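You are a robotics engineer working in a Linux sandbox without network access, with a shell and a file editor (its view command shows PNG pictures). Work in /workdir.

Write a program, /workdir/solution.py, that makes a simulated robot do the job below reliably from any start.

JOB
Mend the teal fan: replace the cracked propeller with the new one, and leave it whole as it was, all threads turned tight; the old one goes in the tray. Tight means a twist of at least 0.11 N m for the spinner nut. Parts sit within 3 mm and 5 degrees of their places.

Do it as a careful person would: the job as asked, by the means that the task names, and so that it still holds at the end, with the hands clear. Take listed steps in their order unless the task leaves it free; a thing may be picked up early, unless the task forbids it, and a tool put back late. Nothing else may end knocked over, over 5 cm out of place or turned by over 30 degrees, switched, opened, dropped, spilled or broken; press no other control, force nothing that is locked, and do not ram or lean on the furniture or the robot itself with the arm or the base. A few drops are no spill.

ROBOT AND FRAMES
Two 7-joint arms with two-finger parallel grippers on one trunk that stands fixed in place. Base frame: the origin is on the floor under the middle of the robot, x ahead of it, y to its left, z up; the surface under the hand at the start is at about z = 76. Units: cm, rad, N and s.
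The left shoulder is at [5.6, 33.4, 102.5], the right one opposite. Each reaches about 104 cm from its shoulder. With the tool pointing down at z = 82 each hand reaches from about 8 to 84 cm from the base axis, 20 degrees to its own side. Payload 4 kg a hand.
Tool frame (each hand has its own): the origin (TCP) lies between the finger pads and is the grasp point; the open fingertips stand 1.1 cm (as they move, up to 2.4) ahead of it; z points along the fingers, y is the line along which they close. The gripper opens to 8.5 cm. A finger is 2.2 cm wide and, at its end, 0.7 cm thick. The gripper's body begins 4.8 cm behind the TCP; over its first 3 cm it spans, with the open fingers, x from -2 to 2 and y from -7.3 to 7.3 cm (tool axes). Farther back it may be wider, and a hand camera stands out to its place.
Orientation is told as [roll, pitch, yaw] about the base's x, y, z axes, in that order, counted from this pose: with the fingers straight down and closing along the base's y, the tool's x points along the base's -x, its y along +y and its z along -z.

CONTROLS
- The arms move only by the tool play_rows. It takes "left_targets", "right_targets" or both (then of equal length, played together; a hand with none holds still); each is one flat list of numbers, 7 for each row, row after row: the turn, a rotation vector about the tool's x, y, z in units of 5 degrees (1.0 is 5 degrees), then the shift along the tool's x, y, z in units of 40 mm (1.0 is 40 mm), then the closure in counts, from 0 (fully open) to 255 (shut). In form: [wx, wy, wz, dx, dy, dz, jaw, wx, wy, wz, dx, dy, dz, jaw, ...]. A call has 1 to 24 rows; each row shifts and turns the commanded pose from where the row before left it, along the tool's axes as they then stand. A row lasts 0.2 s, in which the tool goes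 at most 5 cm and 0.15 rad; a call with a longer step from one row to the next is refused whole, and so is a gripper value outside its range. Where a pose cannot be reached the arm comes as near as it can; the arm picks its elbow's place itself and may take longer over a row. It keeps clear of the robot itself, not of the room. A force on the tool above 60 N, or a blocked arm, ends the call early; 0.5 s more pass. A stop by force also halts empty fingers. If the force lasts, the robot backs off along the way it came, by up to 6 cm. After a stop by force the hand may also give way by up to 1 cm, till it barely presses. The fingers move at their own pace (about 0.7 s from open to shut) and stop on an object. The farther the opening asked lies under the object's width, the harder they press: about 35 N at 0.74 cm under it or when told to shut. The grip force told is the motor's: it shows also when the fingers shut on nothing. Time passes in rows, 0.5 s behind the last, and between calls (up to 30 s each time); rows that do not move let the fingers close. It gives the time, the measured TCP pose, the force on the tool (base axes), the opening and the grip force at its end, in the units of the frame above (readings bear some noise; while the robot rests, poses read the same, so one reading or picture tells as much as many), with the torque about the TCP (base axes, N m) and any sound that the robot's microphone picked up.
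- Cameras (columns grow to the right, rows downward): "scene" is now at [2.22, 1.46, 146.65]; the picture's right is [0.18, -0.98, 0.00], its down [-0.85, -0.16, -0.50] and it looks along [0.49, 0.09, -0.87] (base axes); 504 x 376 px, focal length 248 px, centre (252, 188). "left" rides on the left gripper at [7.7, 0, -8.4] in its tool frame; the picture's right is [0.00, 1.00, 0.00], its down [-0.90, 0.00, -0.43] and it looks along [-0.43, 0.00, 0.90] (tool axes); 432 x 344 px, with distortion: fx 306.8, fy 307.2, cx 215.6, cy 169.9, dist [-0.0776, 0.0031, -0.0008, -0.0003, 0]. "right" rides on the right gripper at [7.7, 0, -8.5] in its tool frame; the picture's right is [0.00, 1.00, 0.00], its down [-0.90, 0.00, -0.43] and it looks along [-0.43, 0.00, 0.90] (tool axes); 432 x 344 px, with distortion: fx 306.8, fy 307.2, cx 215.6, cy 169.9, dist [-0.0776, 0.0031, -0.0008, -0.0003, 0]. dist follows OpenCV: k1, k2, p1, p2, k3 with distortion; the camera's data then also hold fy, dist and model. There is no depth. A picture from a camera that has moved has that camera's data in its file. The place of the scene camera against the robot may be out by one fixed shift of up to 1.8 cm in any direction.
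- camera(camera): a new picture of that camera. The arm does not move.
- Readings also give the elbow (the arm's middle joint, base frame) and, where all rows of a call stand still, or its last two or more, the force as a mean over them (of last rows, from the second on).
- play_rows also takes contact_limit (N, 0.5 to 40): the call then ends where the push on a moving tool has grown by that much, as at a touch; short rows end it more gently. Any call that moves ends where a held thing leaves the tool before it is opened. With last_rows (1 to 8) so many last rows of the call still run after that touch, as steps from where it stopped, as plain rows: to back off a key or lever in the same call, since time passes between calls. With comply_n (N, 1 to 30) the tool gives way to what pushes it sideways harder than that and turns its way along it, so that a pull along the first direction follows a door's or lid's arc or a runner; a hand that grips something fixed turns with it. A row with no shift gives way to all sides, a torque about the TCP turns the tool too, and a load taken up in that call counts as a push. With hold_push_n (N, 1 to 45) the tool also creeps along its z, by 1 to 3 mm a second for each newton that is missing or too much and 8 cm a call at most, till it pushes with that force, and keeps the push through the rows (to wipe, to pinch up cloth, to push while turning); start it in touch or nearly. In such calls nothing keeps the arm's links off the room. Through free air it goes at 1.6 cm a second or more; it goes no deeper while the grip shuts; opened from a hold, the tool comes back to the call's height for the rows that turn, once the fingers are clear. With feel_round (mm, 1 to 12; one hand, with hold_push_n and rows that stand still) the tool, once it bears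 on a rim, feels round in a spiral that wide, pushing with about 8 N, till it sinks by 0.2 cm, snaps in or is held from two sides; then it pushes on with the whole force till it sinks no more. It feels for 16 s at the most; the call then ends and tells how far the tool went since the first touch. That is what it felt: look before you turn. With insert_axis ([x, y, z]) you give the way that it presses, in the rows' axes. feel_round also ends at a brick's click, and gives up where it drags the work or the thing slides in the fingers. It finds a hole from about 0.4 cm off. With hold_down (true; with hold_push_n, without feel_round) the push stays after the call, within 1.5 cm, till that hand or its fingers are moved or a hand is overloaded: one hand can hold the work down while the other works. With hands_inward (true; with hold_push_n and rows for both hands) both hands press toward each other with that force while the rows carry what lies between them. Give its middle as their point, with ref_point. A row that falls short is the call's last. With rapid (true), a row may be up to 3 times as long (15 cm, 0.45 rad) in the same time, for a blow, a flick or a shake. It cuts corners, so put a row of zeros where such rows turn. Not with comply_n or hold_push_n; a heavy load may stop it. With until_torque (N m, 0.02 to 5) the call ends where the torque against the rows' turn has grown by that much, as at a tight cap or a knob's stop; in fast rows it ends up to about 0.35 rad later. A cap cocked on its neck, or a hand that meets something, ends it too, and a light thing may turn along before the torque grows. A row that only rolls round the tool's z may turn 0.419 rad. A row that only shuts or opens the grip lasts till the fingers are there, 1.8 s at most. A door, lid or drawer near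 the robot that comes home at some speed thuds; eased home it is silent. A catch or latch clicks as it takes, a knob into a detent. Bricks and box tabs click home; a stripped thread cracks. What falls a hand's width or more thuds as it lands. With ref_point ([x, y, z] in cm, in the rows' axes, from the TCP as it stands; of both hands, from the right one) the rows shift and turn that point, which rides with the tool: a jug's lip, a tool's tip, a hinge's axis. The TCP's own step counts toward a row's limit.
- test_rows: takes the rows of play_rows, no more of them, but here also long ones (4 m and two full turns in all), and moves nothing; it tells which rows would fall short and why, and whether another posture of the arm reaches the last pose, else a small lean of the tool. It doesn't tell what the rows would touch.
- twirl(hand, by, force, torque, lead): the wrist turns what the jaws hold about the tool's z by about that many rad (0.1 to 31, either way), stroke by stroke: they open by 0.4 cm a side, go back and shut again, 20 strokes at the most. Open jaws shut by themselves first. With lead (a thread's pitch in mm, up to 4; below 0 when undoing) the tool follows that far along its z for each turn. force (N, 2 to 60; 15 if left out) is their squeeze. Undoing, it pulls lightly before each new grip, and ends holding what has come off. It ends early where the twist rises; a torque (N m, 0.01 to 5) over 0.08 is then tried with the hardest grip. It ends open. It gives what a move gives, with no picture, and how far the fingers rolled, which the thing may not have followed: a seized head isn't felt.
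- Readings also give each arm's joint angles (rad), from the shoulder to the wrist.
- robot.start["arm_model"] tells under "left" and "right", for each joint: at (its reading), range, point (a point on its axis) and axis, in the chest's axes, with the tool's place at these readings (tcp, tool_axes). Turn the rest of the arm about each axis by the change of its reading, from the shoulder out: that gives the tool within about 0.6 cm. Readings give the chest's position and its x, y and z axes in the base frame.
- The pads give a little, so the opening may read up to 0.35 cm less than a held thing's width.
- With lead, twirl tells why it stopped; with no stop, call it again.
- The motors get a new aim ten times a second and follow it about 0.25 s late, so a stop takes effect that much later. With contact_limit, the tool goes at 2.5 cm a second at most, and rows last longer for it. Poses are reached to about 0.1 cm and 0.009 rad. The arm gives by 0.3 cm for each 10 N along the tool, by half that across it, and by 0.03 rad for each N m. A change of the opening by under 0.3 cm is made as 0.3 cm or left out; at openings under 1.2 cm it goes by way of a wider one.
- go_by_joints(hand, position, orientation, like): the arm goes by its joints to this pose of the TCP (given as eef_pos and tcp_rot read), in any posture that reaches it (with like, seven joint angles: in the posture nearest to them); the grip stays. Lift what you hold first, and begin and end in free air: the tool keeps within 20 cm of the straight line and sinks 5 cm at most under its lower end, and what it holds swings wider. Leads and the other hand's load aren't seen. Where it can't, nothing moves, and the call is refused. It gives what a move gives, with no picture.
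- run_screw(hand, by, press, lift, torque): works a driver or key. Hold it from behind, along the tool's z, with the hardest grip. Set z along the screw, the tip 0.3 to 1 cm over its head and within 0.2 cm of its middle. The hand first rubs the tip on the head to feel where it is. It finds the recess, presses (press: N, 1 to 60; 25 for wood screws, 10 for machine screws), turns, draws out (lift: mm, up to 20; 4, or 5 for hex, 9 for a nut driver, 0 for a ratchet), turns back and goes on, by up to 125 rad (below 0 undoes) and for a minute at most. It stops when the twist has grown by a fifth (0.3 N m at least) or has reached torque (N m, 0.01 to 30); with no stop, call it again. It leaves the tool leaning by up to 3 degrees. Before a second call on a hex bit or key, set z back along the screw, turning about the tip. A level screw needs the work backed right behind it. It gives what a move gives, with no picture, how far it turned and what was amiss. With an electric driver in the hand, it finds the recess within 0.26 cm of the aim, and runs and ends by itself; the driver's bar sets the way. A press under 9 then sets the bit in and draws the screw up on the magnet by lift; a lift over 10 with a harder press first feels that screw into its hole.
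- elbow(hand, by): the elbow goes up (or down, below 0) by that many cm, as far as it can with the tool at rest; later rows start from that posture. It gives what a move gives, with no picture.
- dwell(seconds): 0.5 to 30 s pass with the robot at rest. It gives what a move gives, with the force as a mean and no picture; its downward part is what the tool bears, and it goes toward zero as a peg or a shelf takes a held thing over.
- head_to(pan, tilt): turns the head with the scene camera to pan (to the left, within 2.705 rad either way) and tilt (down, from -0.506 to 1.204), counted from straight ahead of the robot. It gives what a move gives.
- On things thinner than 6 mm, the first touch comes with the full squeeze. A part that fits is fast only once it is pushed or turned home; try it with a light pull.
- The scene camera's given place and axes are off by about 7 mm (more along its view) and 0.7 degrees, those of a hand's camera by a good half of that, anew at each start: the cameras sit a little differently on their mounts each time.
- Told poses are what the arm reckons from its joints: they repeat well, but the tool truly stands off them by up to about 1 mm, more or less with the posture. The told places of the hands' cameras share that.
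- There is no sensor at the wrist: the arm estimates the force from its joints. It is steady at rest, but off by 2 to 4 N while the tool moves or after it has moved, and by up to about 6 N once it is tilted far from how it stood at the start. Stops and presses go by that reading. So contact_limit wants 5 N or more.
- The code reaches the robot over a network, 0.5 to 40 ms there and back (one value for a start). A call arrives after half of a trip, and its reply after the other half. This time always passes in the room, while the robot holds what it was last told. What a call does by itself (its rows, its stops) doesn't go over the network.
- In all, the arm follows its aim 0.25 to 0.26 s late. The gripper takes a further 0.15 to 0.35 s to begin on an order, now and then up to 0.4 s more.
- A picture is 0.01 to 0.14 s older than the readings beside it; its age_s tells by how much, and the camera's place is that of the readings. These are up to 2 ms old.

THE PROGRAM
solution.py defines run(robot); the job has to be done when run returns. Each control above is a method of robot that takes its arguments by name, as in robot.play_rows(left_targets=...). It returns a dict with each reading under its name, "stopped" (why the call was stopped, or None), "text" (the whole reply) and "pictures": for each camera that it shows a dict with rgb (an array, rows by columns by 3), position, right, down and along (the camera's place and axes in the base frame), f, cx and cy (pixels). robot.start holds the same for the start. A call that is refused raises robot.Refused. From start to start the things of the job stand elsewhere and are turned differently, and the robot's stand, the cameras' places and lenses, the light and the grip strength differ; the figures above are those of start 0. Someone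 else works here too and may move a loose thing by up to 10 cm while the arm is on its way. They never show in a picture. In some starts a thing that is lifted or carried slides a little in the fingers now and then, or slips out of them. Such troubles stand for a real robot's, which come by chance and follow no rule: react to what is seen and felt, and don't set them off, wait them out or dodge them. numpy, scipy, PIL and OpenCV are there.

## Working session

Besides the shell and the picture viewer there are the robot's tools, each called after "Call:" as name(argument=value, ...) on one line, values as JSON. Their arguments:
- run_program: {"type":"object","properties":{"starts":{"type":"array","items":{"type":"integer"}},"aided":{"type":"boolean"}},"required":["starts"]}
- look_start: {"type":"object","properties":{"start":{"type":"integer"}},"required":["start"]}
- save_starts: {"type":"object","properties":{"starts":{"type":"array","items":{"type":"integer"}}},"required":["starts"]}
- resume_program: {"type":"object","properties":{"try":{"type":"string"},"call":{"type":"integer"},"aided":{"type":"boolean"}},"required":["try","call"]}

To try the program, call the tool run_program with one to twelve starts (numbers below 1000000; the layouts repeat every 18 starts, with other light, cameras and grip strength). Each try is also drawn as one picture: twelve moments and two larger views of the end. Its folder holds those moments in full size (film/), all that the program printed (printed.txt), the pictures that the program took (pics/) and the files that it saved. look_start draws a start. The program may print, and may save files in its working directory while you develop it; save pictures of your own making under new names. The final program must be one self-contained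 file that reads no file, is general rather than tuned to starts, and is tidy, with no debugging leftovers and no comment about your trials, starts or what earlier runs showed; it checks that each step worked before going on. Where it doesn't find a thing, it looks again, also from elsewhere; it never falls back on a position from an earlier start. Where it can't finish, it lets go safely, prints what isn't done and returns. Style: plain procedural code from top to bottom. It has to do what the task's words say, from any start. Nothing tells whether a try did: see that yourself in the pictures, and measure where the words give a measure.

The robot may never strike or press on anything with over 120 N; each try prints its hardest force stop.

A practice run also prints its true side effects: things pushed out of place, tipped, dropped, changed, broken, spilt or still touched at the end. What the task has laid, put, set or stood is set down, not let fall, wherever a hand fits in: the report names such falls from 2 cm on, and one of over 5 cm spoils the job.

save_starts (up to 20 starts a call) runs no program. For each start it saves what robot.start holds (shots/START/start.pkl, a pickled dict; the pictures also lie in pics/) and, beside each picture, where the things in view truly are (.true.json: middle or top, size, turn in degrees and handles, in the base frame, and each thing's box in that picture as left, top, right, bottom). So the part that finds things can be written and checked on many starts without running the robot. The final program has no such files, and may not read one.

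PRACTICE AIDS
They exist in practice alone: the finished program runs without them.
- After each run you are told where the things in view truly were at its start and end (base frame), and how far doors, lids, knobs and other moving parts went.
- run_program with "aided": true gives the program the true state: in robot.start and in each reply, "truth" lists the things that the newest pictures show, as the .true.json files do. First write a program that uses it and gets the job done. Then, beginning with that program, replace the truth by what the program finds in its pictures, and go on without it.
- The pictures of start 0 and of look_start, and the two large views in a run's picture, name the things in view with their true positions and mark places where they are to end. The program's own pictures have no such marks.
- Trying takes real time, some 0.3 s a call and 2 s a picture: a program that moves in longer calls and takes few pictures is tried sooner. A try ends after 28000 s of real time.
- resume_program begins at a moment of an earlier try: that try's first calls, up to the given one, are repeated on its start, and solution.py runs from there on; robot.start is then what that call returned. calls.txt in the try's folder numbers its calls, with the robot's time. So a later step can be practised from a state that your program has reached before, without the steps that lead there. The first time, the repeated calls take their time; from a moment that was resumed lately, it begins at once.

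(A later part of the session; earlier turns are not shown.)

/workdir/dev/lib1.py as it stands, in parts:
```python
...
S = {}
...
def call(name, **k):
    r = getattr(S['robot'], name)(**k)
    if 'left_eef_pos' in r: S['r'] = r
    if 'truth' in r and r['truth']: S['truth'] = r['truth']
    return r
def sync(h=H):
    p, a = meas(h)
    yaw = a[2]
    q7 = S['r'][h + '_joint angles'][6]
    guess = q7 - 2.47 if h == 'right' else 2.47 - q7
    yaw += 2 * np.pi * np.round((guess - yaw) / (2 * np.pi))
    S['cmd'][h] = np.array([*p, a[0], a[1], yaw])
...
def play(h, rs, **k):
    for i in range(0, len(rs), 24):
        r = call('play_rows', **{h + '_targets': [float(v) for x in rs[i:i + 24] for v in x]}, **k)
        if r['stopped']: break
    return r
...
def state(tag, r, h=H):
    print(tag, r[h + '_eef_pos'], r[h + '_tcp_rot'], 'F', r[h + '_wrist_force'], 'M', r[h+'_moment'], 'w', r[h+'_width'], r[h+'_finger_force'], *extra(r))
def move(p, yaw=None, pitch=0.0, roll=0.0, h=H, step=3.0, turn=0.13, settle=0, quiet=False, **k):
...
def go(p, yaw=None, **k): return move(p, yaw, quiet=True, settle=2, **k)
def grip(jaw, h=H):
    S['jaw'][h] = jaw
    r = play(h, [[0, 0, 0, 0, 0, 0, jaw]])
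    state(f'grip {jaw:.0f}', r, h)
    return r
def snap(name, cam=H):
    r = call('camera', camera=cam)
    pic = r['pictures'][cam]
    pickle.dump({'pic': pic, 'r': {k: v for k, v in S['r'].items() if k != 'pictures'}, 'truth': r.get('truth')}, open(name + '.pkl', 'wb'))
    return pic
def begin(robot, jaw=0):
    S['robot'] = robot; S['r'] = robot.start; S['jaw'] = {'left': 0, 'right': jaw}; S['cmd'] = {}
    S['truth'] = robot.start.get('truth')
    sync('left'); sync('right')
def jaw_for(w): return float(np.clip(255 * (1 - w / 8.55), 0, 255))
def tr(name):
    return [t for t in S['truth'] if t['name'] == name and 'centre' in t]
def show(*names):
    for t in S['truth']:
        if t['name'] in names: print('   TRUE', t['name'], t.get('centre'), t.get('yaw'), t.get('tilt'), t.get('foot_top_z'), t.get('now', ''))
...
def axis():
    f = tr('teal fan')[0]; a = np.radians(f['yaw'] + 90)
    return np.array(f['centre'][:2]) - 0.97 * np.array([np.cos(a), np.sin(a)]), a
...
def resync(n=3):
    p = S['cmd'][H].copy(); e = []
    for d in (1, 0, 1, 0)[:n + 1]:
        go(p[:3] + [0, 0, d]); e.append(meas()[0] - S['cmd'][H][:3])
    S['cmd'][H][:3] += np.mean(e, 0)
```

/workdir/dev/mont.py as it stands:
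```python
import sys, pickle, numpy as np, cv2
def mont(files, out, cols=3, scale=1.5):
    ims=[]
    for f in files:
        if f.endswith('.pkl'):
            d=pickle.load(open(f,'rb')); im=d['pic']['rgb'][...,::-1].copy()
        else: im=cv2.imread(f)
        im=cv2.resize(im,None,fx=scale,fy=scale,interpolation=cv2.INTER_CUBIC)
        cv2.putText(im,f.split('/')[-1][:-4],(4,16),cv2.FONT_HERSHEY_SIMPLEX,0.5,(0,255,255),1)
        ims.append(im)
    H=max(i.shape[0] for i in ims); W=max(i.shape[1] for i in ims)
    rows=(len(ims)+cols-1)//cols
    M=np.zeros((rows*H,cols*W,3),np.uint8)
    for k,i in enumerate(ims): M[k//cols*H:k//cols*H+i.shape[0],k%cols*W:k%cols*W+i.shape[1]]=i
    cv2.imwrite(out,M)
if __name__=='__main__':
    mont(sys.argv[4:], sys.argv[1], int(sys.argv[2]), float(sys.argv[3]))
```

```bash
cd /workdir && cat runs/012_start0/printed.txt | cut -c1-420 | tail -60; tail -30 runs/012_start0/calls.txt | cut -c1-200
```

```text
     [1.377, 0.635, 0.925, 1.48, -0.511, 1.286, -1.749] 523.3
grip 118 [39.16, 3.8, 95.91] [0.004, 0.005, 1.794] F [0.2, -0.1, -0.9] M [-0.15, 0.08, 0.05] w 4.64 0.1
   TRUE teal fan [39.9, 4.3, 84.8] -74.0 0 [76.0, 93.6] 
   TRUE spinner nut [39.1, 4.1, 93.9] -127.0 0 [92.7, 95.0] 
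move [38.93  3.8  95.5 ] [38.97, 3.73, 95.88] [-0.002, -0.004, -0.688] F [0.8, 0.0, -0.3] M [-0.09, 0.07, 0.19] w 4.64 0.1
turn [39.14, 3.87, 95.92] [0.002, 0.0, 1.789] F [4.4, 2.6, -1.0] M [-0.23, 0.35, 0.13] w 3.39 34.7
     [1.367, 0.628, 0.908, 1.482, -0.506, 1.279, -1.759] 537.0
grip 118 [39.26, 3.9, 95.87] [0.005, 0.0, 1.789] F [0.8, 0.7, -0.2] M [-0.32, 0.12, 0.23] w 4.6 0.0
   TRUE teal fan [40.1, 4.1, 84.8] -76.0 0 [76.0, 93.6] 
   TRUE spinner nut [39.2, 3.9, 93.8] 15.0 0 [92.7, 95.0] 
move [38.93  3.8  95.42] [38.94, 3.77, 95.93] [-0.004, -0.003, -0.689] F [0.2, -1.1, 0.8] M [0.09, 0.06, 0.03] w 4.6 0.1
turn [39.17, 3.71, 95.91] [0.0, 0.005, 1.796] F [3.8, -1.6, -0.7] M [0.06, 0.12, 0.1] w 3.35 34.4
     [1.384, 0.639, 0.942, 1.484, -0.522, 1.288, -1.735] 551.3
grip 118 [38.95, 3.79, 95.91] [0.0, 0.005, 1.796] F [1.2, -0.5, -0.2] M [0.03, 0.11, 0.2] w 4.56 0.0
   TRUE teal fan [40.0, 4.2, 84.8] -75.0 0 [76.0, 93.6] 
   TRUE spinner nut [39.1, 4.0, 93.7] 157.0 0 [92.6, 94.9] 
move [38.93  3.8  95.34] [38.98, 3.74, 95.94] [-0.002, -0.005, -0.686] F [0.0, 0.0, -0.7] M [-0.11, 0.03, 0.05] w 4.56 0.1
turn [39.12, 3.91, 95.89] [0.0, 0.002, 1.798] F [3.9, 2.1, -0.4] M [-0.04, 0.15, 0.08] w 3.28 35.0
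     [1.384, 0.637, 0.937, 1.484, -0.522, 1.286, -1.738] 564.6
grip 118 [39.13, 3.92, 95.89] [0.0, 0.002, 1.798] F [0.3, -0.5, -0.4] M [-0.01, 0.07, 0.08] w 4.6 0.0
   TRUE teal fan [40.0, 4.2, 84.8] -75.0 0 [76.0, 93.6] 
   TRUE spinner nut [39.1, 4.0, 93.7] -61.0 0 [92.5, 94.8] 
move [38.93  3.8  95.27] [39.02, 3.72, 95.9] [-0.002, -0.003, -0.683] F [0.0, -0.6, -0.7] M [0.0, -0.04, 0.11] w 4.6 0.2
twirl [39.16, 3.88, 95.74] [0.014, -0.004, 3.016] F [-0.9, -0.3, -0.6] M [-0.15, -0.11, 0.09] w 5.03 0.0 fingers rolled: 12.008 strokes: 5
625.2 t: 625.2
left_eef_pos: [29.98, 45.04, 110.04]
left_tcp_rot: [0.0, -0.002, 1.501]
left_wrist_force: [0.9, -0.6, 0.0]
left_mean force: [1.04, -0.58, 0.03]
left_moment: [0.1, 0.05, 0.02]
left_width: 5.19
left_finger_force: 0.0
left_joint angles: [-1.681, -0.183, -0.977, 1.761, -0.152, 1.485, 2.365]
left_elbow: [6.09, 24.81, 143.79]
right_eef_pos: [39.16, 3.88, 95.74]
right_tcp_rot: [0.014, -0.004, 3.016]
right_wrist_force: [-0.9, -0.3, -0.6]
right_mean force: [-0.86, -0.11, -0.79]
right_moment: [-0.15, -0.11, 0.09]
right_width: 5.03
right_finger_force: 0.0
right_joint angles: [1.049, 0.532, 0.339, 1.456, -0.176, 1.197, -0.813]
right_elbow: [17.2, -14.62, 138.59]
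chest position: [0.01, -0.0, 102.47]
chest axes: [[1.0, 0.0, 0.0], [0.0, 1.0, 0.0], [0.0, 0.0, 1.0]]
head pan, tilt: [0.183, 1.049]
fingers rolled: 12.008
strokes: 5
   TRUE teal fan [40.0, 4.2, 84.8] -75.0 0 [76.0, 93.6] 
   TRUE new propeller [39.9, 4.4, 90.7] 32.0 0 [89.2, 92.2] 
   TRUE spinner nut [39.1, 4.0, 93.4] -27.0 0 [92.3, 94.6] 
twirl [39.09, 3.91, 95.69] [-0.007, 0.016, 1.016] F [0.5, 0.5, -0.9] M [-0.14, 0.13, 0.03] w 5.03 0.1 fingers rolled: 2.007 strokes: 2
633.8
   TRUE teal fan [40.0, 4.2, 84.8] -75.0 0 [76.0, 93.6] 
   TRUE new propeller [39.9, 4.4, 90.7] 32.0 0 [89.2, 92.2] 
   TRUE spinner nut [39.1, 4.0, 93.4] -140.0 0 [92.2, 94.5] 
grip 40 [38.95, 3.71, 102.94] [0.004, 0.0, 1.023] F [1.1, -0.2, -1.3] M [-0.01, 0.09, 0.08] w 7.25 0.1
grip 255 [40.23, -52.19, 82.41] [-0.001, -0.002, -3.018] F [0.2, -0.8, 2.8] M [0.31, 0.01, -0.03] w 4.41 34.4
   TRUE teal fan [40.0, 4.2, 84.8] -75.0 0 [76.0, 93.6] 
   TRUE wire dome [39.9, 4.2, 97.2] -75.0 0 [94.3, 100.1] 
316 559.5 s play_rows
317 564.6 s play_rows
318 566.2 s play_rows
319 566.2 s camera
320 571.5 s play_rows
321 573.3 s play_rows
322 625.2 s twirl
323 625.3 s camera
324 633.8 s twirl
325 633.8 s camera
326 635.4 s play_rows
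327 636.5 s play_rows
328 637.6 s play_rows
329 638.8 s play_rows
330 639.9 s play_rows
331 641.0 s play_rows
332 646.3 s play_rows
333 648.3 s play_rows
334 648.3 s camera
335 653.0 s play_rows
336 653.1 s camera
337 655.0 s play_rows
338 655.0 s camera
339 658.4 s play_rows
340 660.4 s play_rows
341 660.5 s camera
342 662.8 s play_rows
343 667.5 s play_rows
344 668.6 s play_rows
345 668.7 s camera
```

```bash
cd /workdir && python3 dev/mont.py v/a.png 3 1.3 runs/012_start0/{n_tight2,f_far,d_far,d_pre,d_grip,d_over}.pkl
```

```text
(no output)
```

View /workdir/v/a.png

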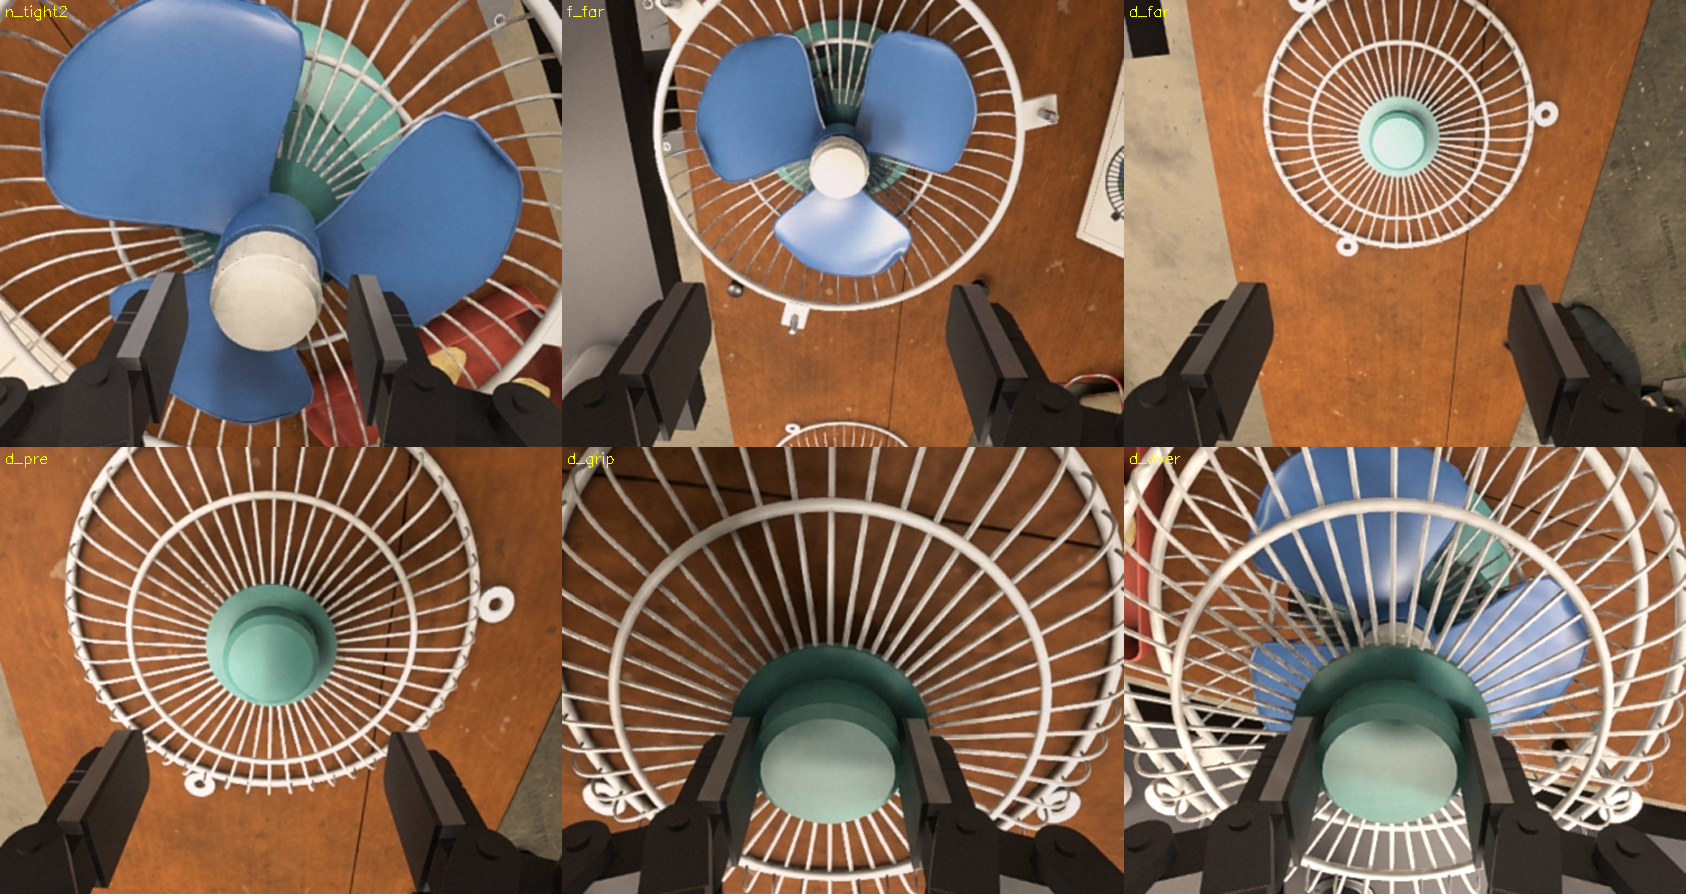

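```bash
cd /workdir && cat > dev/e11.py <<'EOF'
def run(robot):
    begin(robot, jaw_for(5.03))
    c, a = axis()
    for by, tq in ((5, 0.16), (3, 0.16), (3, 0.22)):
        r = call('twirl', hand=H, by=by, force=20, lead=1.25, torque=tq)
        state('twirl', r); print(r['t'])
        snap('n_tight'); show('spinner nut', 'teal fan', 'new propeller')
    sync()
    p = S['cmd'][H].copy()
    move([p[0], p[1], 103], roll=p[3], pitch=p[4], quiet=True); grip(40); go([*c, 103]); resync()
    go([*c, 108], -1.57); snap('f_far')
    d = np.array([40.1, -52.0])
    go([*d, 103]); snap('d_far')
    f = tr('wire dome')[0]; ad = np.radians(f['yaw'] + 90); d = np.array(f['centre'][:2]) - 0.97 * np.array([np.cos(ad), np.sin(ad)])
    go([*d, 90], -np.pi + ad); snap('d_pre')
    go([*d, 82.5], -np.pi + ad); grip(255); snap('d_grip')
    go([*d, 103]); c, a = axis()
    go([*c, 103], -np.pi + a); go([*c, 100.8]); snap('d_over'); show('wire dome', 'teal fan')
    for k, (off, dy) in enumerate((([0, 0], 0), ([0.2, 0], 0), ([0, 0.3], 0), ([0, 0], 0.025), ([0.4, 0], 0), ([0, 0], 0))):
        go([*(c + off), 100.3], -np.pi + a + dy)
        print('OFF', off, dy)
        move([*(c + off), 97.6], step=0.2, contact_limit=6)
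        snap(f'd_t{k}'); show('wire dome', 'teal fan')
        if k < 5:
            p = S['cmd'][H].copy(); go([p[0], p[1], 100.3]); resync(1)
    grip(40); snap('d_rel'); show('wire dome', 'teal fan')
    p = S['cmd'][H].copy(); go([p[0], p[1], 104]); resync()
    go([*c, 110], -1.57); snap('d_on')
    call('head_to', pan=-0.3, tilt=1.0); snap('scene', 'scene'); show('wire dome', 'teal fan')
    print([ (t['name'], t.get('centre')) for t in S['truth']])
EOF
cat dev/lib1.py dev/e11.py > solution.py
```

```text
(no output)
```

Call:
resume_program(try="012_start0", call=325, aided=true)

```text
start 0: the program ran to its end; ended at 760 s after 70 calls; force stops 0; side effects: none; picture: runs/014_start0/film.png
truly, at the start (base frame, cm): teal fan middle [39.8, 3.8, 84.8], turned -83.0 degrees; new propeller middle [42.9, -23.9, 77.5], turned 28.0 degrees; wire dome middle [39.8, 3.8, 94.5], turned -83.0 degrees; push-on clip middle [51.4, 5.3, 93.3], turned -83.0 degrees; push-on clip middle [31.1, 13.8, 93.3], turned -83.0 degrees; push-on clip middle [34.0, -8.1, 93.3], turned -83.0 degrees; cracked propeller middle [39.0, 2.7, 90.7], turned -83.0 degrees; tray top [37.8, 34.9, 76.4], turned -88.0 degrees; tray middle [37.8, 34.9, 77.7], turned -88.0 degrees; test block lid middle [57.2, 40.0, 79.0], turned to -0.0 degrees (shut 0.0, open 100.0); quick-connect test block middle [58.0, 40.0, 78.1], turned -90.0 degrees
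truly, at the end (base frame, cm): teal fan middle [40.0, 4.2, 84.8], turned -75.0 degrees; new propeller middle [39.9, 4.4, 90.7], turned 32.0 degrees; wire dome middle [40.1, 4.3, 94.5], turned -75.0 degrees; push-on clip middle [27.1, -16.0, 76.9], turned -64.0 degrees; push-on clip middle [55.9, -23.0, 76.9], turned 150.0 degrees; push-on clip middle [56.0, -15.9, 76.9], turned -148.0 degrees; cracked propeller middle [38.0, 34.0, 77.9], turned -80.0 degrees; tray top [37.8, 34.9, 76.4], turned -88.0 degrees; tray middle [37.8, 34.9, 77.7], turned -88.0 degrees; test block lid middle [57.2, 40.0, 79.0], turned to -0.0 degrees (shut 0.0, open 100.0); quick-connect test block middle [58.0, 40.0, 78.1], turned -90.0 degrees; new white capacitor middle [53.1, 63.7, 76.9], turned -70.0 degrees; teal fan leaflet middle [76.0, 12.0, 89.3], turned -90.0 degrees
truly, parts that move: test block lid turns from 0 (shut) to 100 (open) degrees: -0 at the start, -0 to -0 on the way, -0 at the end
-75.0 0 [93.2, 99.1] 
OFF [0, 0.3] 0
move [39.06  4.25 97.6 ] [39.08, 4.25, 100.21] [0.003, 0.003, -2.876] F [0.2, -1.0, 0.0] M [0.15, 0.02, 0.24] w 4.41 34.6 stopped in row 4 (right hand): the force on the tool changed by as much as was asked; the commanded pose now lies on the row's line, as far along as the tool got
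   TRUE teal fan [40.0, 4.2, 84.8] -75.0 0 [76.0, 93.6] 
   TRUE wire dome [40.1, 4.6, 96.2] -75.0 0 [93.4, 99.1] 
OFF [0, 0] 0.025
move [39.06  3.95 97.6 ] [38.97, 4.01, 100.11] [0.009, -0.002, -2.862] F [-1.6, 0.7, 0.4] M [-0.31, 0.03, -0.11] w 4.41 34.5 stopped in row 5 (right hand): the force on the tool changed by as much as was asked; the commanded pose now lies on the row's line, as far along as the tool got
   TRUE teal fan [40.0, 4.2, 84.8] -75.0 0 [76.0, 93.6] 
   TRUE wire dome [40.0, 4.3, 96.1] -74.0 1 [93.1, 99.2] 
OFF [0.4, 0] 0
move [39.46  3.95 97.6 ] [39.51, 3.9, 100.21] [-0.004, 0.003, -2.873] F [0.1, 0.5, -0.6] M [-0.36, -0.06, 0.11] w 4.41 35.0 stopped in row 4 (right hand): the force on the tool changed by as much as was asked; the commanded pose now lies on the row's line, as far along as the tool got
   TRUE teal fan [40.0, 4.2, 84.8] -75.0 0 [76.0, 93.6] 
   TRUE wire dome [40.5, 4.3, 96.3] -74.0 0 [93.3, 99.2] 
OFF [0, 0] 0
move [39.06  3.95 97.6 ] [39.02, 3.95, 98.5] [0.0, -0.004, -2.88] F [0.8, -0.6, 1.1] M [-0.07, 0.07, 0.27] w 4.41 34.6 stopped in row 12 (right hand): the force on the tool changed by as much as was asked; the commanded pose now lies on the row's line, as far along as the tool got
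   TRUE teal fan [40.0, 4.2, 84.8] -75.0 0 [76.0, 93.6] 
   TRUE wire dome [40.0, 4.3, 94.5] -75.0 0 [91.7, 97.4] 
grip 40 [39.02, 3.95, 98.5] [0.0, -0.004, -2.88] F [1.0, -0.3, 1.3] M [-0.01, 0.16, 0.2] w 7.22 0.1
   TRUE teal fan [40.0, 4.2, 84.8] -75.0 0 [76.0, 93.6] 
   TRUE wire dome [40.1, 4.3, 94.5] -75.0 0 [91.7, 97.4] 
   TRUE teal fan [40.0, 4.2, 84.8] -75.0 0 [76.0, 93.6] 
   TRUE wire dome [40.1, 4.3, 94.5] -75.0 0 [91.7, 97.4] 
[('teal fan', [40.0, 4.2, 84.8]), ('new propeller', [39.9, 4.4, 90.7]), ('wire dome', [40.1, 4.3, 94.5]), ('push-on clip', [27.1, -16.0, 76.9]), ('push-on clip', [55.9, -23.0, 76.9]), ('push-on clip', [56.0, -15.9, 76.9]), ('cracked propeller', [38.0, 34.0, 77.9]), ('tray', None), ('tray', [37.8, 34.9, 77.7]), ('test block lid', [57.2, 40.0, 79.0]), ('quick-connect test block', [58.0, 40.0, 78.1]), ('new white capacitor', [53.1, 63.7, 76.9]), ('teal fan leaflet', [76.0, 12.0, 89.3])]
```

```bash
cd /workdir && cut -c1-450 runs/014_start0/printed.txt | head -40; tail -8 runs/014_start0/calls.txt; python3 dev/mont.py v/a.png 3 1.3 runs/014_start0/{d_t0,d_t2,d_t5,d_rel,d_on,scene}.pkl
```

```text
twirl [39.16, 3.95, 95.71] [0.015, -0.011, -2.906] F [-0.3, -0.2, -0.1] M [-0.06, -0.08, 0.1] w 4.91 0.1 fingers rolled: 0.75 strokes: 3 stopped: the twist at the wrist rose to the torque asked for
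657.9
   TRUE teal fan [40.0, 4.2, 84.8] -75.0 0 [76.0, 93.6] 
   TRUE new propeller [39.9, 4.4, 90.7] 32.0 0 [89.2, 92.2] 
   TRUE spinner nut [39.1, 4.0, 93.4] 174.0 0 [92.2, 94.5] 
twirl [39.17, 3.95, 95.72] [0.014, -0.01, -2.988] F [-0.1, 0.3, 0.2] M [-0.2, -0.13, 0.2] w 5.03 0.1 fingers rolled: 0.035 strokes: 2 stopped: the twist at the wrist rose to the torque asked for
670.1
   TRUE teal fan [40.0, 4.2, 84.8] -75.0 0 [76.0, 93.6] 
   TRUE new propeller [39.9, 4.4, 90.7] 32.0 0 [89.2, 92.2] 
   TRUE spinner nut [39.1, 4.0, 93.4] 170.0 0 [92.2, 94.5] 
twirl [39.17, 3.93, 95.74] [0.014, -0.012, -3.131] F [0.3, -0.5, -0.1] M [0.07, -0.01, 0.01] w 4.99 0.1 fingers rolled: 0.035 strokes: 2 stopped: the twist at the wrist rose to the torque asked for
682.0
   TRUE teal fan [40.0, 4.2, 84.8] -75.0 0 [76.0, 93.6] 
   TRUE new propeller [39.9, 4.4, 90.7] 32.0 0 [89.2, 92.2] 
   TRUE spinner nut [39.1, 4.0, 93.4] 168.0 0 [92.2, 94.5] 
grip 40 [39.19, 3.95, 103.06] [0.012, -0.012, -3.131] F [0.3, -0.1, -0.5] M [-0.05, -0.05, 0.07] w 7.22 0.1
grip 255 [39.95, -52.03, 82.7] [0.002, -0.002, -3.023] F [0.5, -0.1, -0.2] M [-0.02, 0.03, 0.1] w 4.41 34.8
   TRUE teal fan [40.0, 4.2, 84.8] -75.0 0 [76.0, 93.6] 
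   TRUE wire dome [40.1, 4.4, 97.0] -75.0 0 [94.0, 100.0] 
OFF [0, 0] 0
move [39.06  3.95 97.6 ] [38.96, 3.96, 98.51] [0.002, 0.002, -2.878] F [0.3, -0.7, -1.0] M [-0.03, 0.05, 0.2] w 4.41 34.7 stopped in row 13 (right hand): the force on the tool changed by as much as was asked; the commanded pose now lies on the row's line, as far along as the tool got
   TRUE teal fan [40.0, 4.2, 84.8] -75.0 0 [76.0, 93.6] 
   TRUE wire dome [40.0, 4.3, 94.5] -75.0 0 [91.7, 97.4] 
OFF [0.2, 0] 0
move [39.26  3.95 97.6 ] [39.19, 3.96, 100.09] [-0.005, -0.003, -2.885] F [-1.0, 0.1, -0.2] M [-0.21, -0.11, 0.08] w 4.41 34.9 stopped in row 4 (right hand): the force on the tool changed by as much as was asked; the commanded pose now lies on the row's line, as far along as the tool got
   TRUE teal fan [40.0, 4.2, 84.8] -75.0 0 [76.0, 93.6] 
   TRUE wire dome [40.2, 4.3, 96.1] -75.0 0 [93.2, 99.1] 
OFF [0, 0.3] 0
move [39.06  4.25 97.6 ] [39.08, 4.25, 100.21] [0.003, 0.003, -2.876] F [0.2, -1.0, 0.0] M [0.15, 0.02, 0.24] w 4.41 34.6 stopped in row 4 (right hand): the force on the tool changed by as much as was asked; the commanded pose now lies on the row's line, as far along as the tool got
   TRUE teal fan [40.0, 4.2, 84.8] -75.0 0 [76.0, 93.6] 
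   TRUE wire dome [40.1, 4.6, 96.2] -75.0 0 [93.4, 99.1] 
OFF [0, 0] 0.025
move [39.06  3.95 97.6 ] [38.97, 4.01, 100.11] [0.009, -0.002, -2.862] F [-1.6, 0.7, 0.4] M [-0.31, 0.03, -0.11] w 4.41 34.5 stopped in row 5 (right hand): the force on the tool changed by as much as was asked; the commanded pose now lies on the row's line, as far along as the tool got
   TRUE teal fan [40.0, 4.2, 84.8] -75.0 0 [76.0, 93.6] 
   TRUE wire dome [40.0, 4.3, 96.1] -74.0 1 [93.1, 99.2] 
OFF [0.4, 0] 0
move [39.46  3.95 97.6 ] [39.51, 3.9, 100.21] [-0.004, 0.003, -2.873] F [0.1, 0.5, -0.6] M [-0.36, -0.06, 0.11] w 4.41 35.0 stopped in row 4 (right hand): the force on the tool changed by as much as was asked; the commanded pose now lies on the row's line, as far along as the tool got
   TRUE teal fan [40.0, 4.2, 84.8] -75.0 0 [76.0, 93.6] 
   TRUE wire dome [40.5, 4.3, 96.3] -74.0 0 [93.3, 99.2] 
OFF [0, 0] 0
388 752.5 s play_rows
389 753.7 s play_rows
390 754.8 s play_rows
391 755.9 s play_rows
392 759.1 s play_rows
393 759.1 s camera
394 760.4 s head_to
395 760.5 s camera
```

View /workdir/v/a.png

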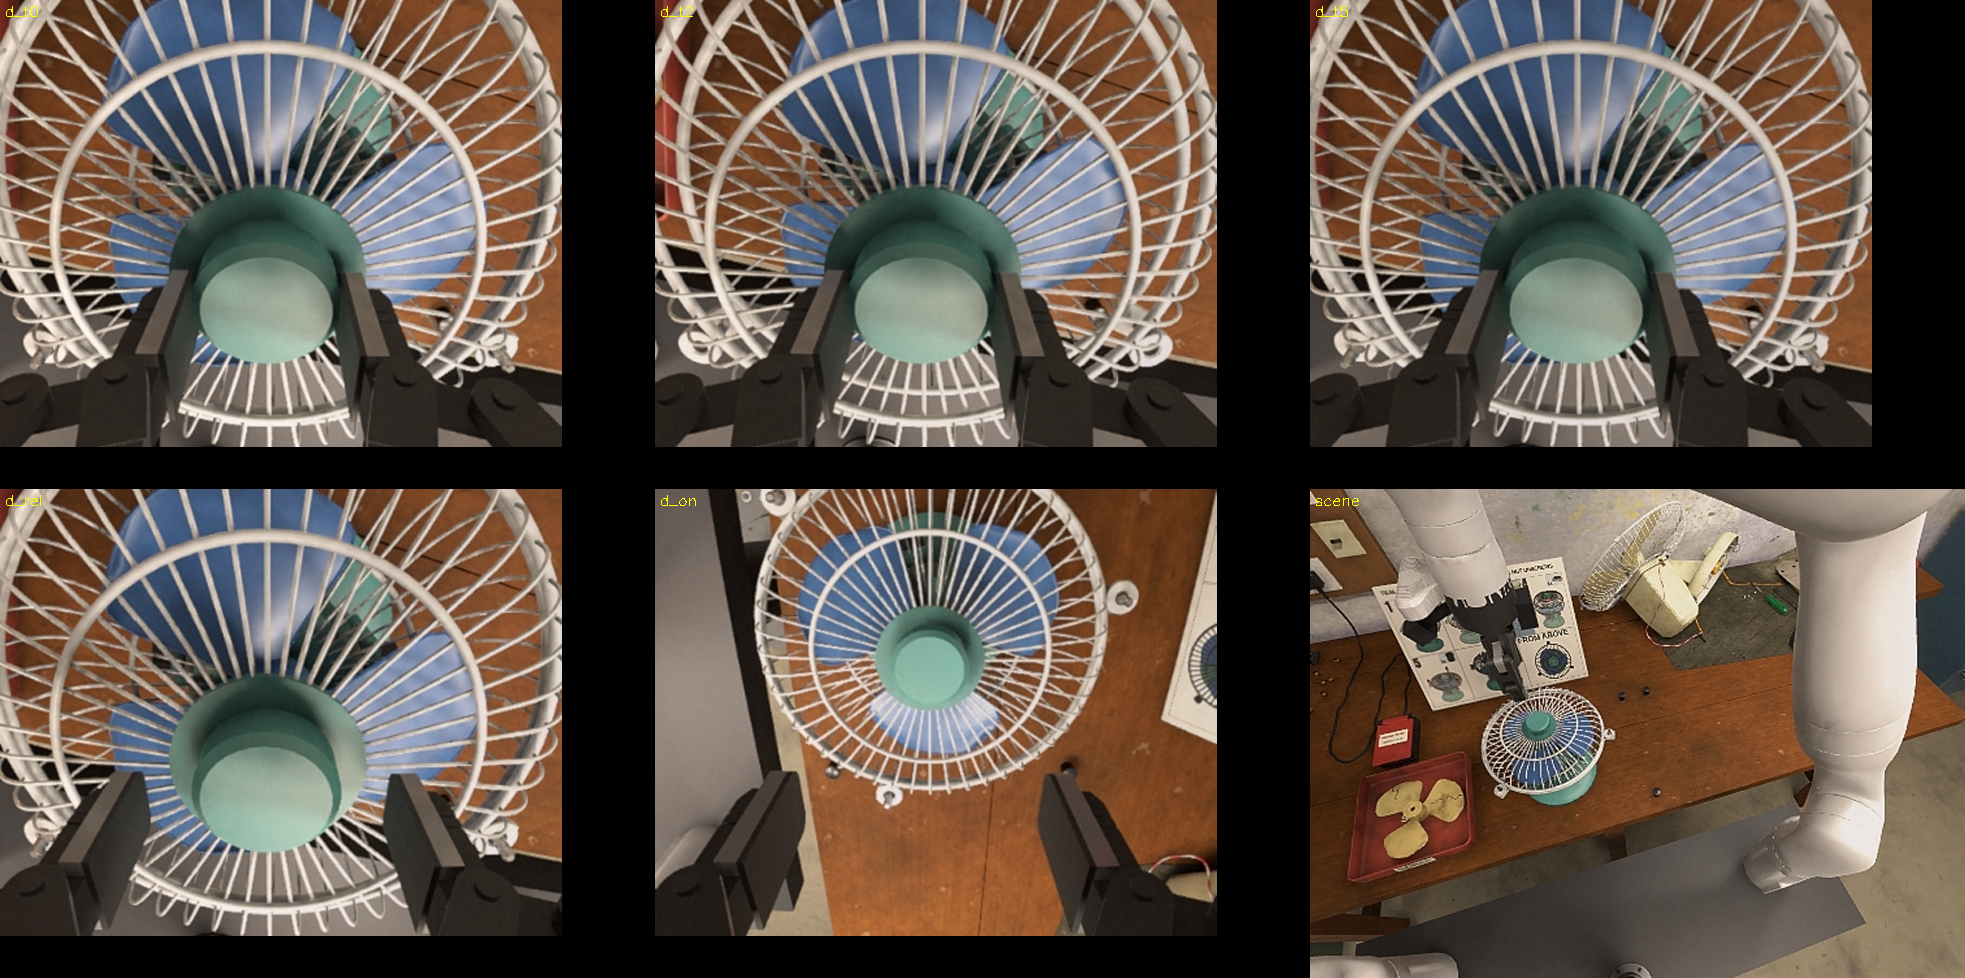

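```bash
cd /workdir && cat > dev/e12.py <<'EOF'
def run(robot):
    begin(robot, 40); resync()
    c = np.array([39.04, 3.95]); a = np.radians(15)
    clips = [t['centre'][:2] for t in tr('push-on clip')]
    for k, (th, yaw) in enumerate(((a, a - np.pi), (a - 2.094, a - 2.094), (a + 2.094, a - 1.047))):
        q = np.array(clips[k]); post = c + 12.7 * np.array([np.cos(th), np.sin(th)])
        p = S['cmd'][H]
        go([p[0], p[1], 103]); S['jaw'][H] = 130
        go([*post, 103], yaw); snap(f'k{k}_postfar'); go([*post, 98], yaw); snap(f'k{k}_post'); go([*post, 103])
        go([*q, 103], -1.57); snap(f'k{k}_far'); go([*q, 86]); snap(f'k{k}_pre'); go([*q, 78.9]); grip(255); snap(f'k{k}_grip')
        go([*q, 103]); go([*post, 103], yaw); go([*post, 98]); snap(f'k{k}_over'); show('push-on clip')
        offs = (([0.15, 0], [0.3, 0], [0, 0.22], [0, 0]), ([0, 0],), ([0.3, 0.1],))[k]
        for j, off in enumerate(offs):
            go([*(post + off), 97.2]); print('OFF', off)
            if k == 2: break
            move([*(post + off), 94.6], step=0.15, contact_limit=5)
            snap(f'k{k}_t{j}'); show('push-on clip')
            if j < len(offs) - 1:
                p = S['cmd'][H].copy(); go([p[0], p[1], 97.2]); resync(1)
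        if k == 0:
            for f in (8, 12, 16, 22):
                r = play(H, [[0] * 6 + [255]] * 4, hold_push_n=f); state(f'push {f}', r); show('push-on clip', 'teal fan')
        elif k == 1:
            move([*post, 94.0], step=0.1, contact_limit=15); show('push-on clip', 'teal fan')
        else:
            move([*(post + off), 94.6], step=0.15, contact_limit=5)
            r = play(H, [[0] * 6 + [255]] * 2, hold_push_n=12, feel_round=4); state('feel', r); show('push-on clip', 'teal fan')
        sync(); snap(f'k{k}_in')
        grip(130); p = S['cmd'][H].copy(); go([p[0], p[1], 98]); resync(); snap(f'k{k}_done'); show('push-on clip', 'teal fan')
    go([*S['cmd'][H][:2], 110]); go([*c, 110], -1.57); snap('end'); print(S['truth'])
EOF
cat dev/lib1.py dev/e12.py > solution.py
```

```text
(no output)
```

Call:
resume_program(try="014_start0", call=395, aided=true)

```text
start 0: the program crashed; ended at 823 s after 49 calls; force stops 0; side effects: none; picture: runs/015_start0/film.png
truly, at the start (base frame, cm): teal fan middle [39.8, 3.8, 84.8], turned -83.0 degrees; new propeller middle [42.9, -23.9, 77.5], turned 28.0 degrees; wire dome middle [39.8, 3.8, 94.5], turned -83.0 degrees; push-on clip middle [51.4, 5.3, 93.3], turned -83.0 degrees; push-on clip middle [31.1, 13.8, 93.3], turned -83.0 degrees; push-on clip middle [34.0, -8.1, 93.3], turned -83.0 degrees; cracked propeller middle [39.0, 2.7, 90.7], turned -83.0 degrees; tray top [37.8, 34.9, 76.4], turned -88.0 degrees; tray middle [37.8, 34.9, 77.7], turned -88.0 degrees; test block lid middle [57.2, 40.0, 79.0], turned to -0.0 degrees (shut 0.0, open 100.0); quick-connect test block middle [58.0, 40.0, 78.1], turned -90.0 degrees
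truly, at the end (base frame, cm): teal fan middle [40.0, 4.2, 84.8], turned -75.0 degrees; new propeller middle [39.9, 4.4, 90.7], turned 32.0 degrees; wire dome middle [40.1, 4.3, 94.5], turned -75.0 degrees; spinner nut middle [39.1, 3.9, 93.4], turned 168.0 degrees; push-on clip middle [51.4, 7.3, 93.3], turned -137.0 degrees; push-on clip middle [55.9, -23.0, 76.9], turned 150.0 degrees; push-on clip middle [56.0, -15.9, 76.9], turned -148.0 degrees; cracked propeller middle [38.0, 34.0, 77.9], turned -80.0 degrees; tray top [37.8, 34.9, 76.4], turned -88.0 degrees; teal fan leaflet middle [76.0, 12.0, 89.3], turned -90.0 degrees; tray middle [37.8, 34.9, 77.7], turned -88.0 degrees; test block lid middle [57.2, 40.0, 79.0], turned to -0.0 degrees (shut 0.0, open 100.0); quick-connect test block middle [58.0, 40.0, 78.1], turned -90.0 degrees; new white capacitor middle [53.1, 63.7, 76.9], turned -70.0 degrees
truly, parts that move: test block lid turns from 0 (shut) to 100 (open) degrees: -0 at the start, -0 to -0 on the way, -0 at the end
TRUE push-on clip [51.4, 7.3, 93.4] -138.0 0 [92.4, 94.3] 
   TRUE push-on clip [55.9, -23.0, 76.9] 150.0 0 [76.0, 77.9] 
   TRUE push-on clip [56.0, -15.9, 76.9] -148.0 0 [76.0, 77.9] 
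push 12 [51.35, 7.22, 95.38] [-0.003, 0.002, -2.88] F [-2.5, -2.0, 12.1] M [-0.25, 0.07, 0.24] w 1.87 35.1
   TRUE teal fan [40.0, 4.2, 84.8] -75.0 0 [76.0, 93.6] 
   TRUE push-on clip [51.4, 7.3, 93.4] -138.0 0 [92.4, 94.3] 
   TRUE push-on clip [55.9, -23.0, 76.9] 150.0 0 [76.0, 77.9] 
   TRUE push-on clip [56.0, -15.9, 76.9] -148.0 0 [76.0, 77.9] 
push 16 [51.35, 7.23, 95.37] [-0.005, 0.005, -2.881] F [-2.0, -2.2, 15.5] M [-0.1, 0.09, 0.14] w 1.87 35.1
   TRUE teal fan [40.0, 4.2, 84.8] -75.0 0 [76.0, 93.6] 
   TRUE push-on clip [51.4, 7.3, 93.4] -138.0 0 [92.4, 94.3] 
   TRUE push-on clip [55.9, -23.0, 76.9] 150.0 0 [76.0, 77.9] 
   TRUE push-on clip [56.0, -15.9, 76.9] -148.0 0 [76.0, 77.9] 
push 22 [51.4, 7.26, 95.24] [-0.007, 0.01, -2.881] F [-1.7, -2.4, 20.2] M [-0.16, -0.09, 0.1] w 1.87 34.9 heard: snap
   TRUE teal fan [40.1, 4.2, 84.8] -75.0 0 [76.0, 93.7] 
   TRUE push-on clip [51.5, 7.4, 93.3] -137.0 0 [92.3, 94.2] 
   TRUE push-on clip [55.9, -23.0, 76.9] 150.0 0 [76.0, 77.9] 
   TRUE push-on clip [56.0, -15.9, 76.9] -148.0 0 [76.0, 77.9] 
grip 130 [51.32, 7.23, 95.27] [-0.007, 0.01, -2.881] F [0.6, 1.2, 0.4] M [-0.21, 0.01, 0.17] w 4.21 0.0
move [51.4   7.26 98.  ] [51.31, 7.24, 96.45] [0.004, -0.007, -2.882] F [0.3, 0.6, -0.2] M [-0.15, -0.06, 0.08] w 4.21 0.0
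Traceback (most recent call last):
  File "solution.py", line 117, in run
    grip(130); p = S['cmd'][H].copy(); go([p[0], p[1], 98]); resync(); snap(f'k{k}_done'); show('push-on clip', 'teal fan')
                                       ~~^^^^^^^^^^^^^^^^^^
  File "solution.py", line 51, in go
    def go(p, yaw=None, **k): return move(p, yaw, quiet=True, settle=2, **k)
                                     ~~~~^^^^^^^^^^^^^^^^^^^^^^^^^^^^^^^^^^^
  File "solution.py", line 49, in move
    if (r['stopped'] and 'contact_limit' not in k) or (err > 1.5 and not r['stopped'] and 'hold_push_n' not in k): raise RuntimeError('blocked')
                                                                                                                   ^^^^^^^^^^^^^^^^^^^^^^^^^^^^^
RuntimeError: blocked
```

```bash
cd /workdir && grep -v "76.9\]" runs/015_start0/printed.txt | cut -c1-330 | head -50; tail -12 runs/015_start0/calls.txt; python3 dev/mont.py v/a.png 4 1.1 runs/015_start0/{k0_postfar,k0_post,k0_far,k0_pre,k0_grip,k0_over,k0_t1,k0_in}.pkl
```

```text
grip 255 [27.29, -16.13, 78.93] [0.007, 0.0, -1.574] F [0.9, -0.3, 0.6] M [-0.1, 0.04, 0.14] w 1.87 35.2
   TRUE push-on clip [51.4, 7.3, 96.1] -138.0 1 [95.2, 97.1] 
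OFF [0.15, 0]
move [51.46  7.24 94.6 ] [51.48, 7.18, 96.36] [0.004, 0.004, -2.88] F [0.7, 0.3, 0.4] M [-0.14, 0.14, 0.16] w 1.87 34.7 stopped in row 10 (right hand): the force on the tool changed by as much as was asked; the commanded pose now lies on the row's line, as far along as the tool got
   TRUE push-on clip [51.5, 7.3, 94.4] -138.0 1 [93.4, 95.3] 
OFF [0.3, 0]
move [51.61  7.24 94.6 ] [51.59, 7.28, 96.44] [-0.002, -0.002, -2.881] F [-0.6, 0.4, 1.0] M [-0.25, -0.01, 0.17] w 1.87 34.8 stopped in row 9 (right hand): the force on the tool changed by as much as was asked; the commanded pose now lies on the row's line, as far along as the tool got
   TRUE push-on clip [51.6, 7.4, 94.4] -138.0 0 [93.5, 95.4] 
OFF [0, 0.22]
move [51.31  7.46 94.6 ] [51.31, 7.47, 96.42] [0.003, 0.004, -2.882] F [-0.3, -0.8, 1.2] M [0.04, -0.01, 0.27] w 1.87 34.9 stopped in row 9 (right hand): the force on the tool changed by as much as was asked; the commanded pose now lies on the row's line, as far along as the tool got
   TRUE push-on clip [51.4, 7.6, 94.4] -138.0 1 [93.5, 95.4] 
OFF [0, 0]
move [51.31  7.24 94.6 ] [51.35, 7.19, 95.41] [-0.002, -0.003, -2.882] F [0.1, 0.5, 1.5] M [-0.2, 0.04, 0.23] w 1.87 35.0 stopped in row 17 (right hand): the force on the tool changed by as much as was asked; the commanded pose now lies on the row's line, as far along as the tool got
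   TRUE push-on clip [51.4, 7.3, 93.4] -138.0 0 [92.5, 94.4] 
push 8 [51.36, 7.21, 95.39] [-0.003, 0.0, -2.882] F [-1.6, -1.0, 8.1] M [-0.25, 0.05, 0.22] w 1.87 34.4
   TRUE teal fan [40.0, 4.2, 84.8] -75.0 0 [76.0, 93.6] 
   TRUE push-on clip [51.4, 7.3, 93.4] -138.0 0 [92.4, 94.3] 
push 12 [51.35, 7.22, 95.38] [-0.003, 0.002, -2.88] F [-2.5, -2.0, 12.1] M [-0.25, 0.07, 0.24] w 1.87 35.1
   TRUE teal fan [40.0, 4.2, 84.8] -75.0 0 [76.0, 93.6] 
   TRUE push-on clip [51.4, 7.3, 93.4] -138.0 0 [92.4, 94.3] 
push 16 [51.35, 7.23, 95.37] [-0.005, 0.005, -2.881] F [-2.0, -2.2, 15.5] M [-0.1, 0.09, 0.14] w 1.87 35.1
   TRUE teal fan [40.0, 4.2, 84.8] -75.0 0 [76.0, 93.6] 
   TRUE push-on clip [51.4, 7.3, 93.4] -138.0 0 [92.4, 94.3] 
push 22 [51.4, 7.26, 95.24] [-0.007, 0.01, -2.881] F [-1.7, -2.4, 20.2] M [-0.16, -0.09, 0.1] w 1.87 34.9 heard: snap
   TRUE teal fan [40.1, 4.2, 84.8] -75.0 0 [76.0, 93.7] 
   TRUE push-on clip [51.5, 7.4, 93.3] -137.0 0 [92.3, 94.2] 
grip 130 [51.32, 7.23, 95.27] [-0.007, 0.01, -2.881] F [0.6, 1.2, 0.4] M [-0.21, 0.01, 0.17] w 4.21 0.0
move [51.4   7.26 98.  ] [51.31, 7.24, 96.45] [0.004, -0.007, -2.882] F [0.3, 0.6, -0.2] M [-0.15, -0.06, 0.08] w 4.21 0.0
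Traceback (most recent call last):
  File "solution.py", line 117, in run
    grip(130); p = S['cmd'][H].copy(); go([p[0], p[1], 98]); resync(); snap(f'k{k}_done'); show('push-on clip', 'teal fan')
                                       ~~^^^^^^^^^^^^^^^^^^
  File "solution.py", line 51, in go
    def go(p, yaw=None, **k): return move(p, yaw, quiet=True, settle=2, **k)
                                     ~~~~^^^^^^^^^^^^^^^^^^^^^^^^^^^^^^^^^^^
  File "solution.py", line 49, in move
    if (r['stopped'] and 'contact_limit' not in k) or (err > 1.5 and not r['stopped'] and 'hold_push_n' not in k): raise RuntimeError('blocked')
                                                                                                                   ^^^^^^^^^^^^^^^^^^^^^^^^^^^^^
RuntimeError: blocked
433 808.1 s play_rows
434 809.3 s play_rows
435 810.4 s play_rows
436 814.4 s play_rows
437 814.5 s camera
438 815.8 s play_rows
439 817.1 s play_rows
440 818.4 s play_rows
441 819.8 s play_rows
442 819.8 s camera
443 821.8 s play_rows
444 822.9 s play_rows
```

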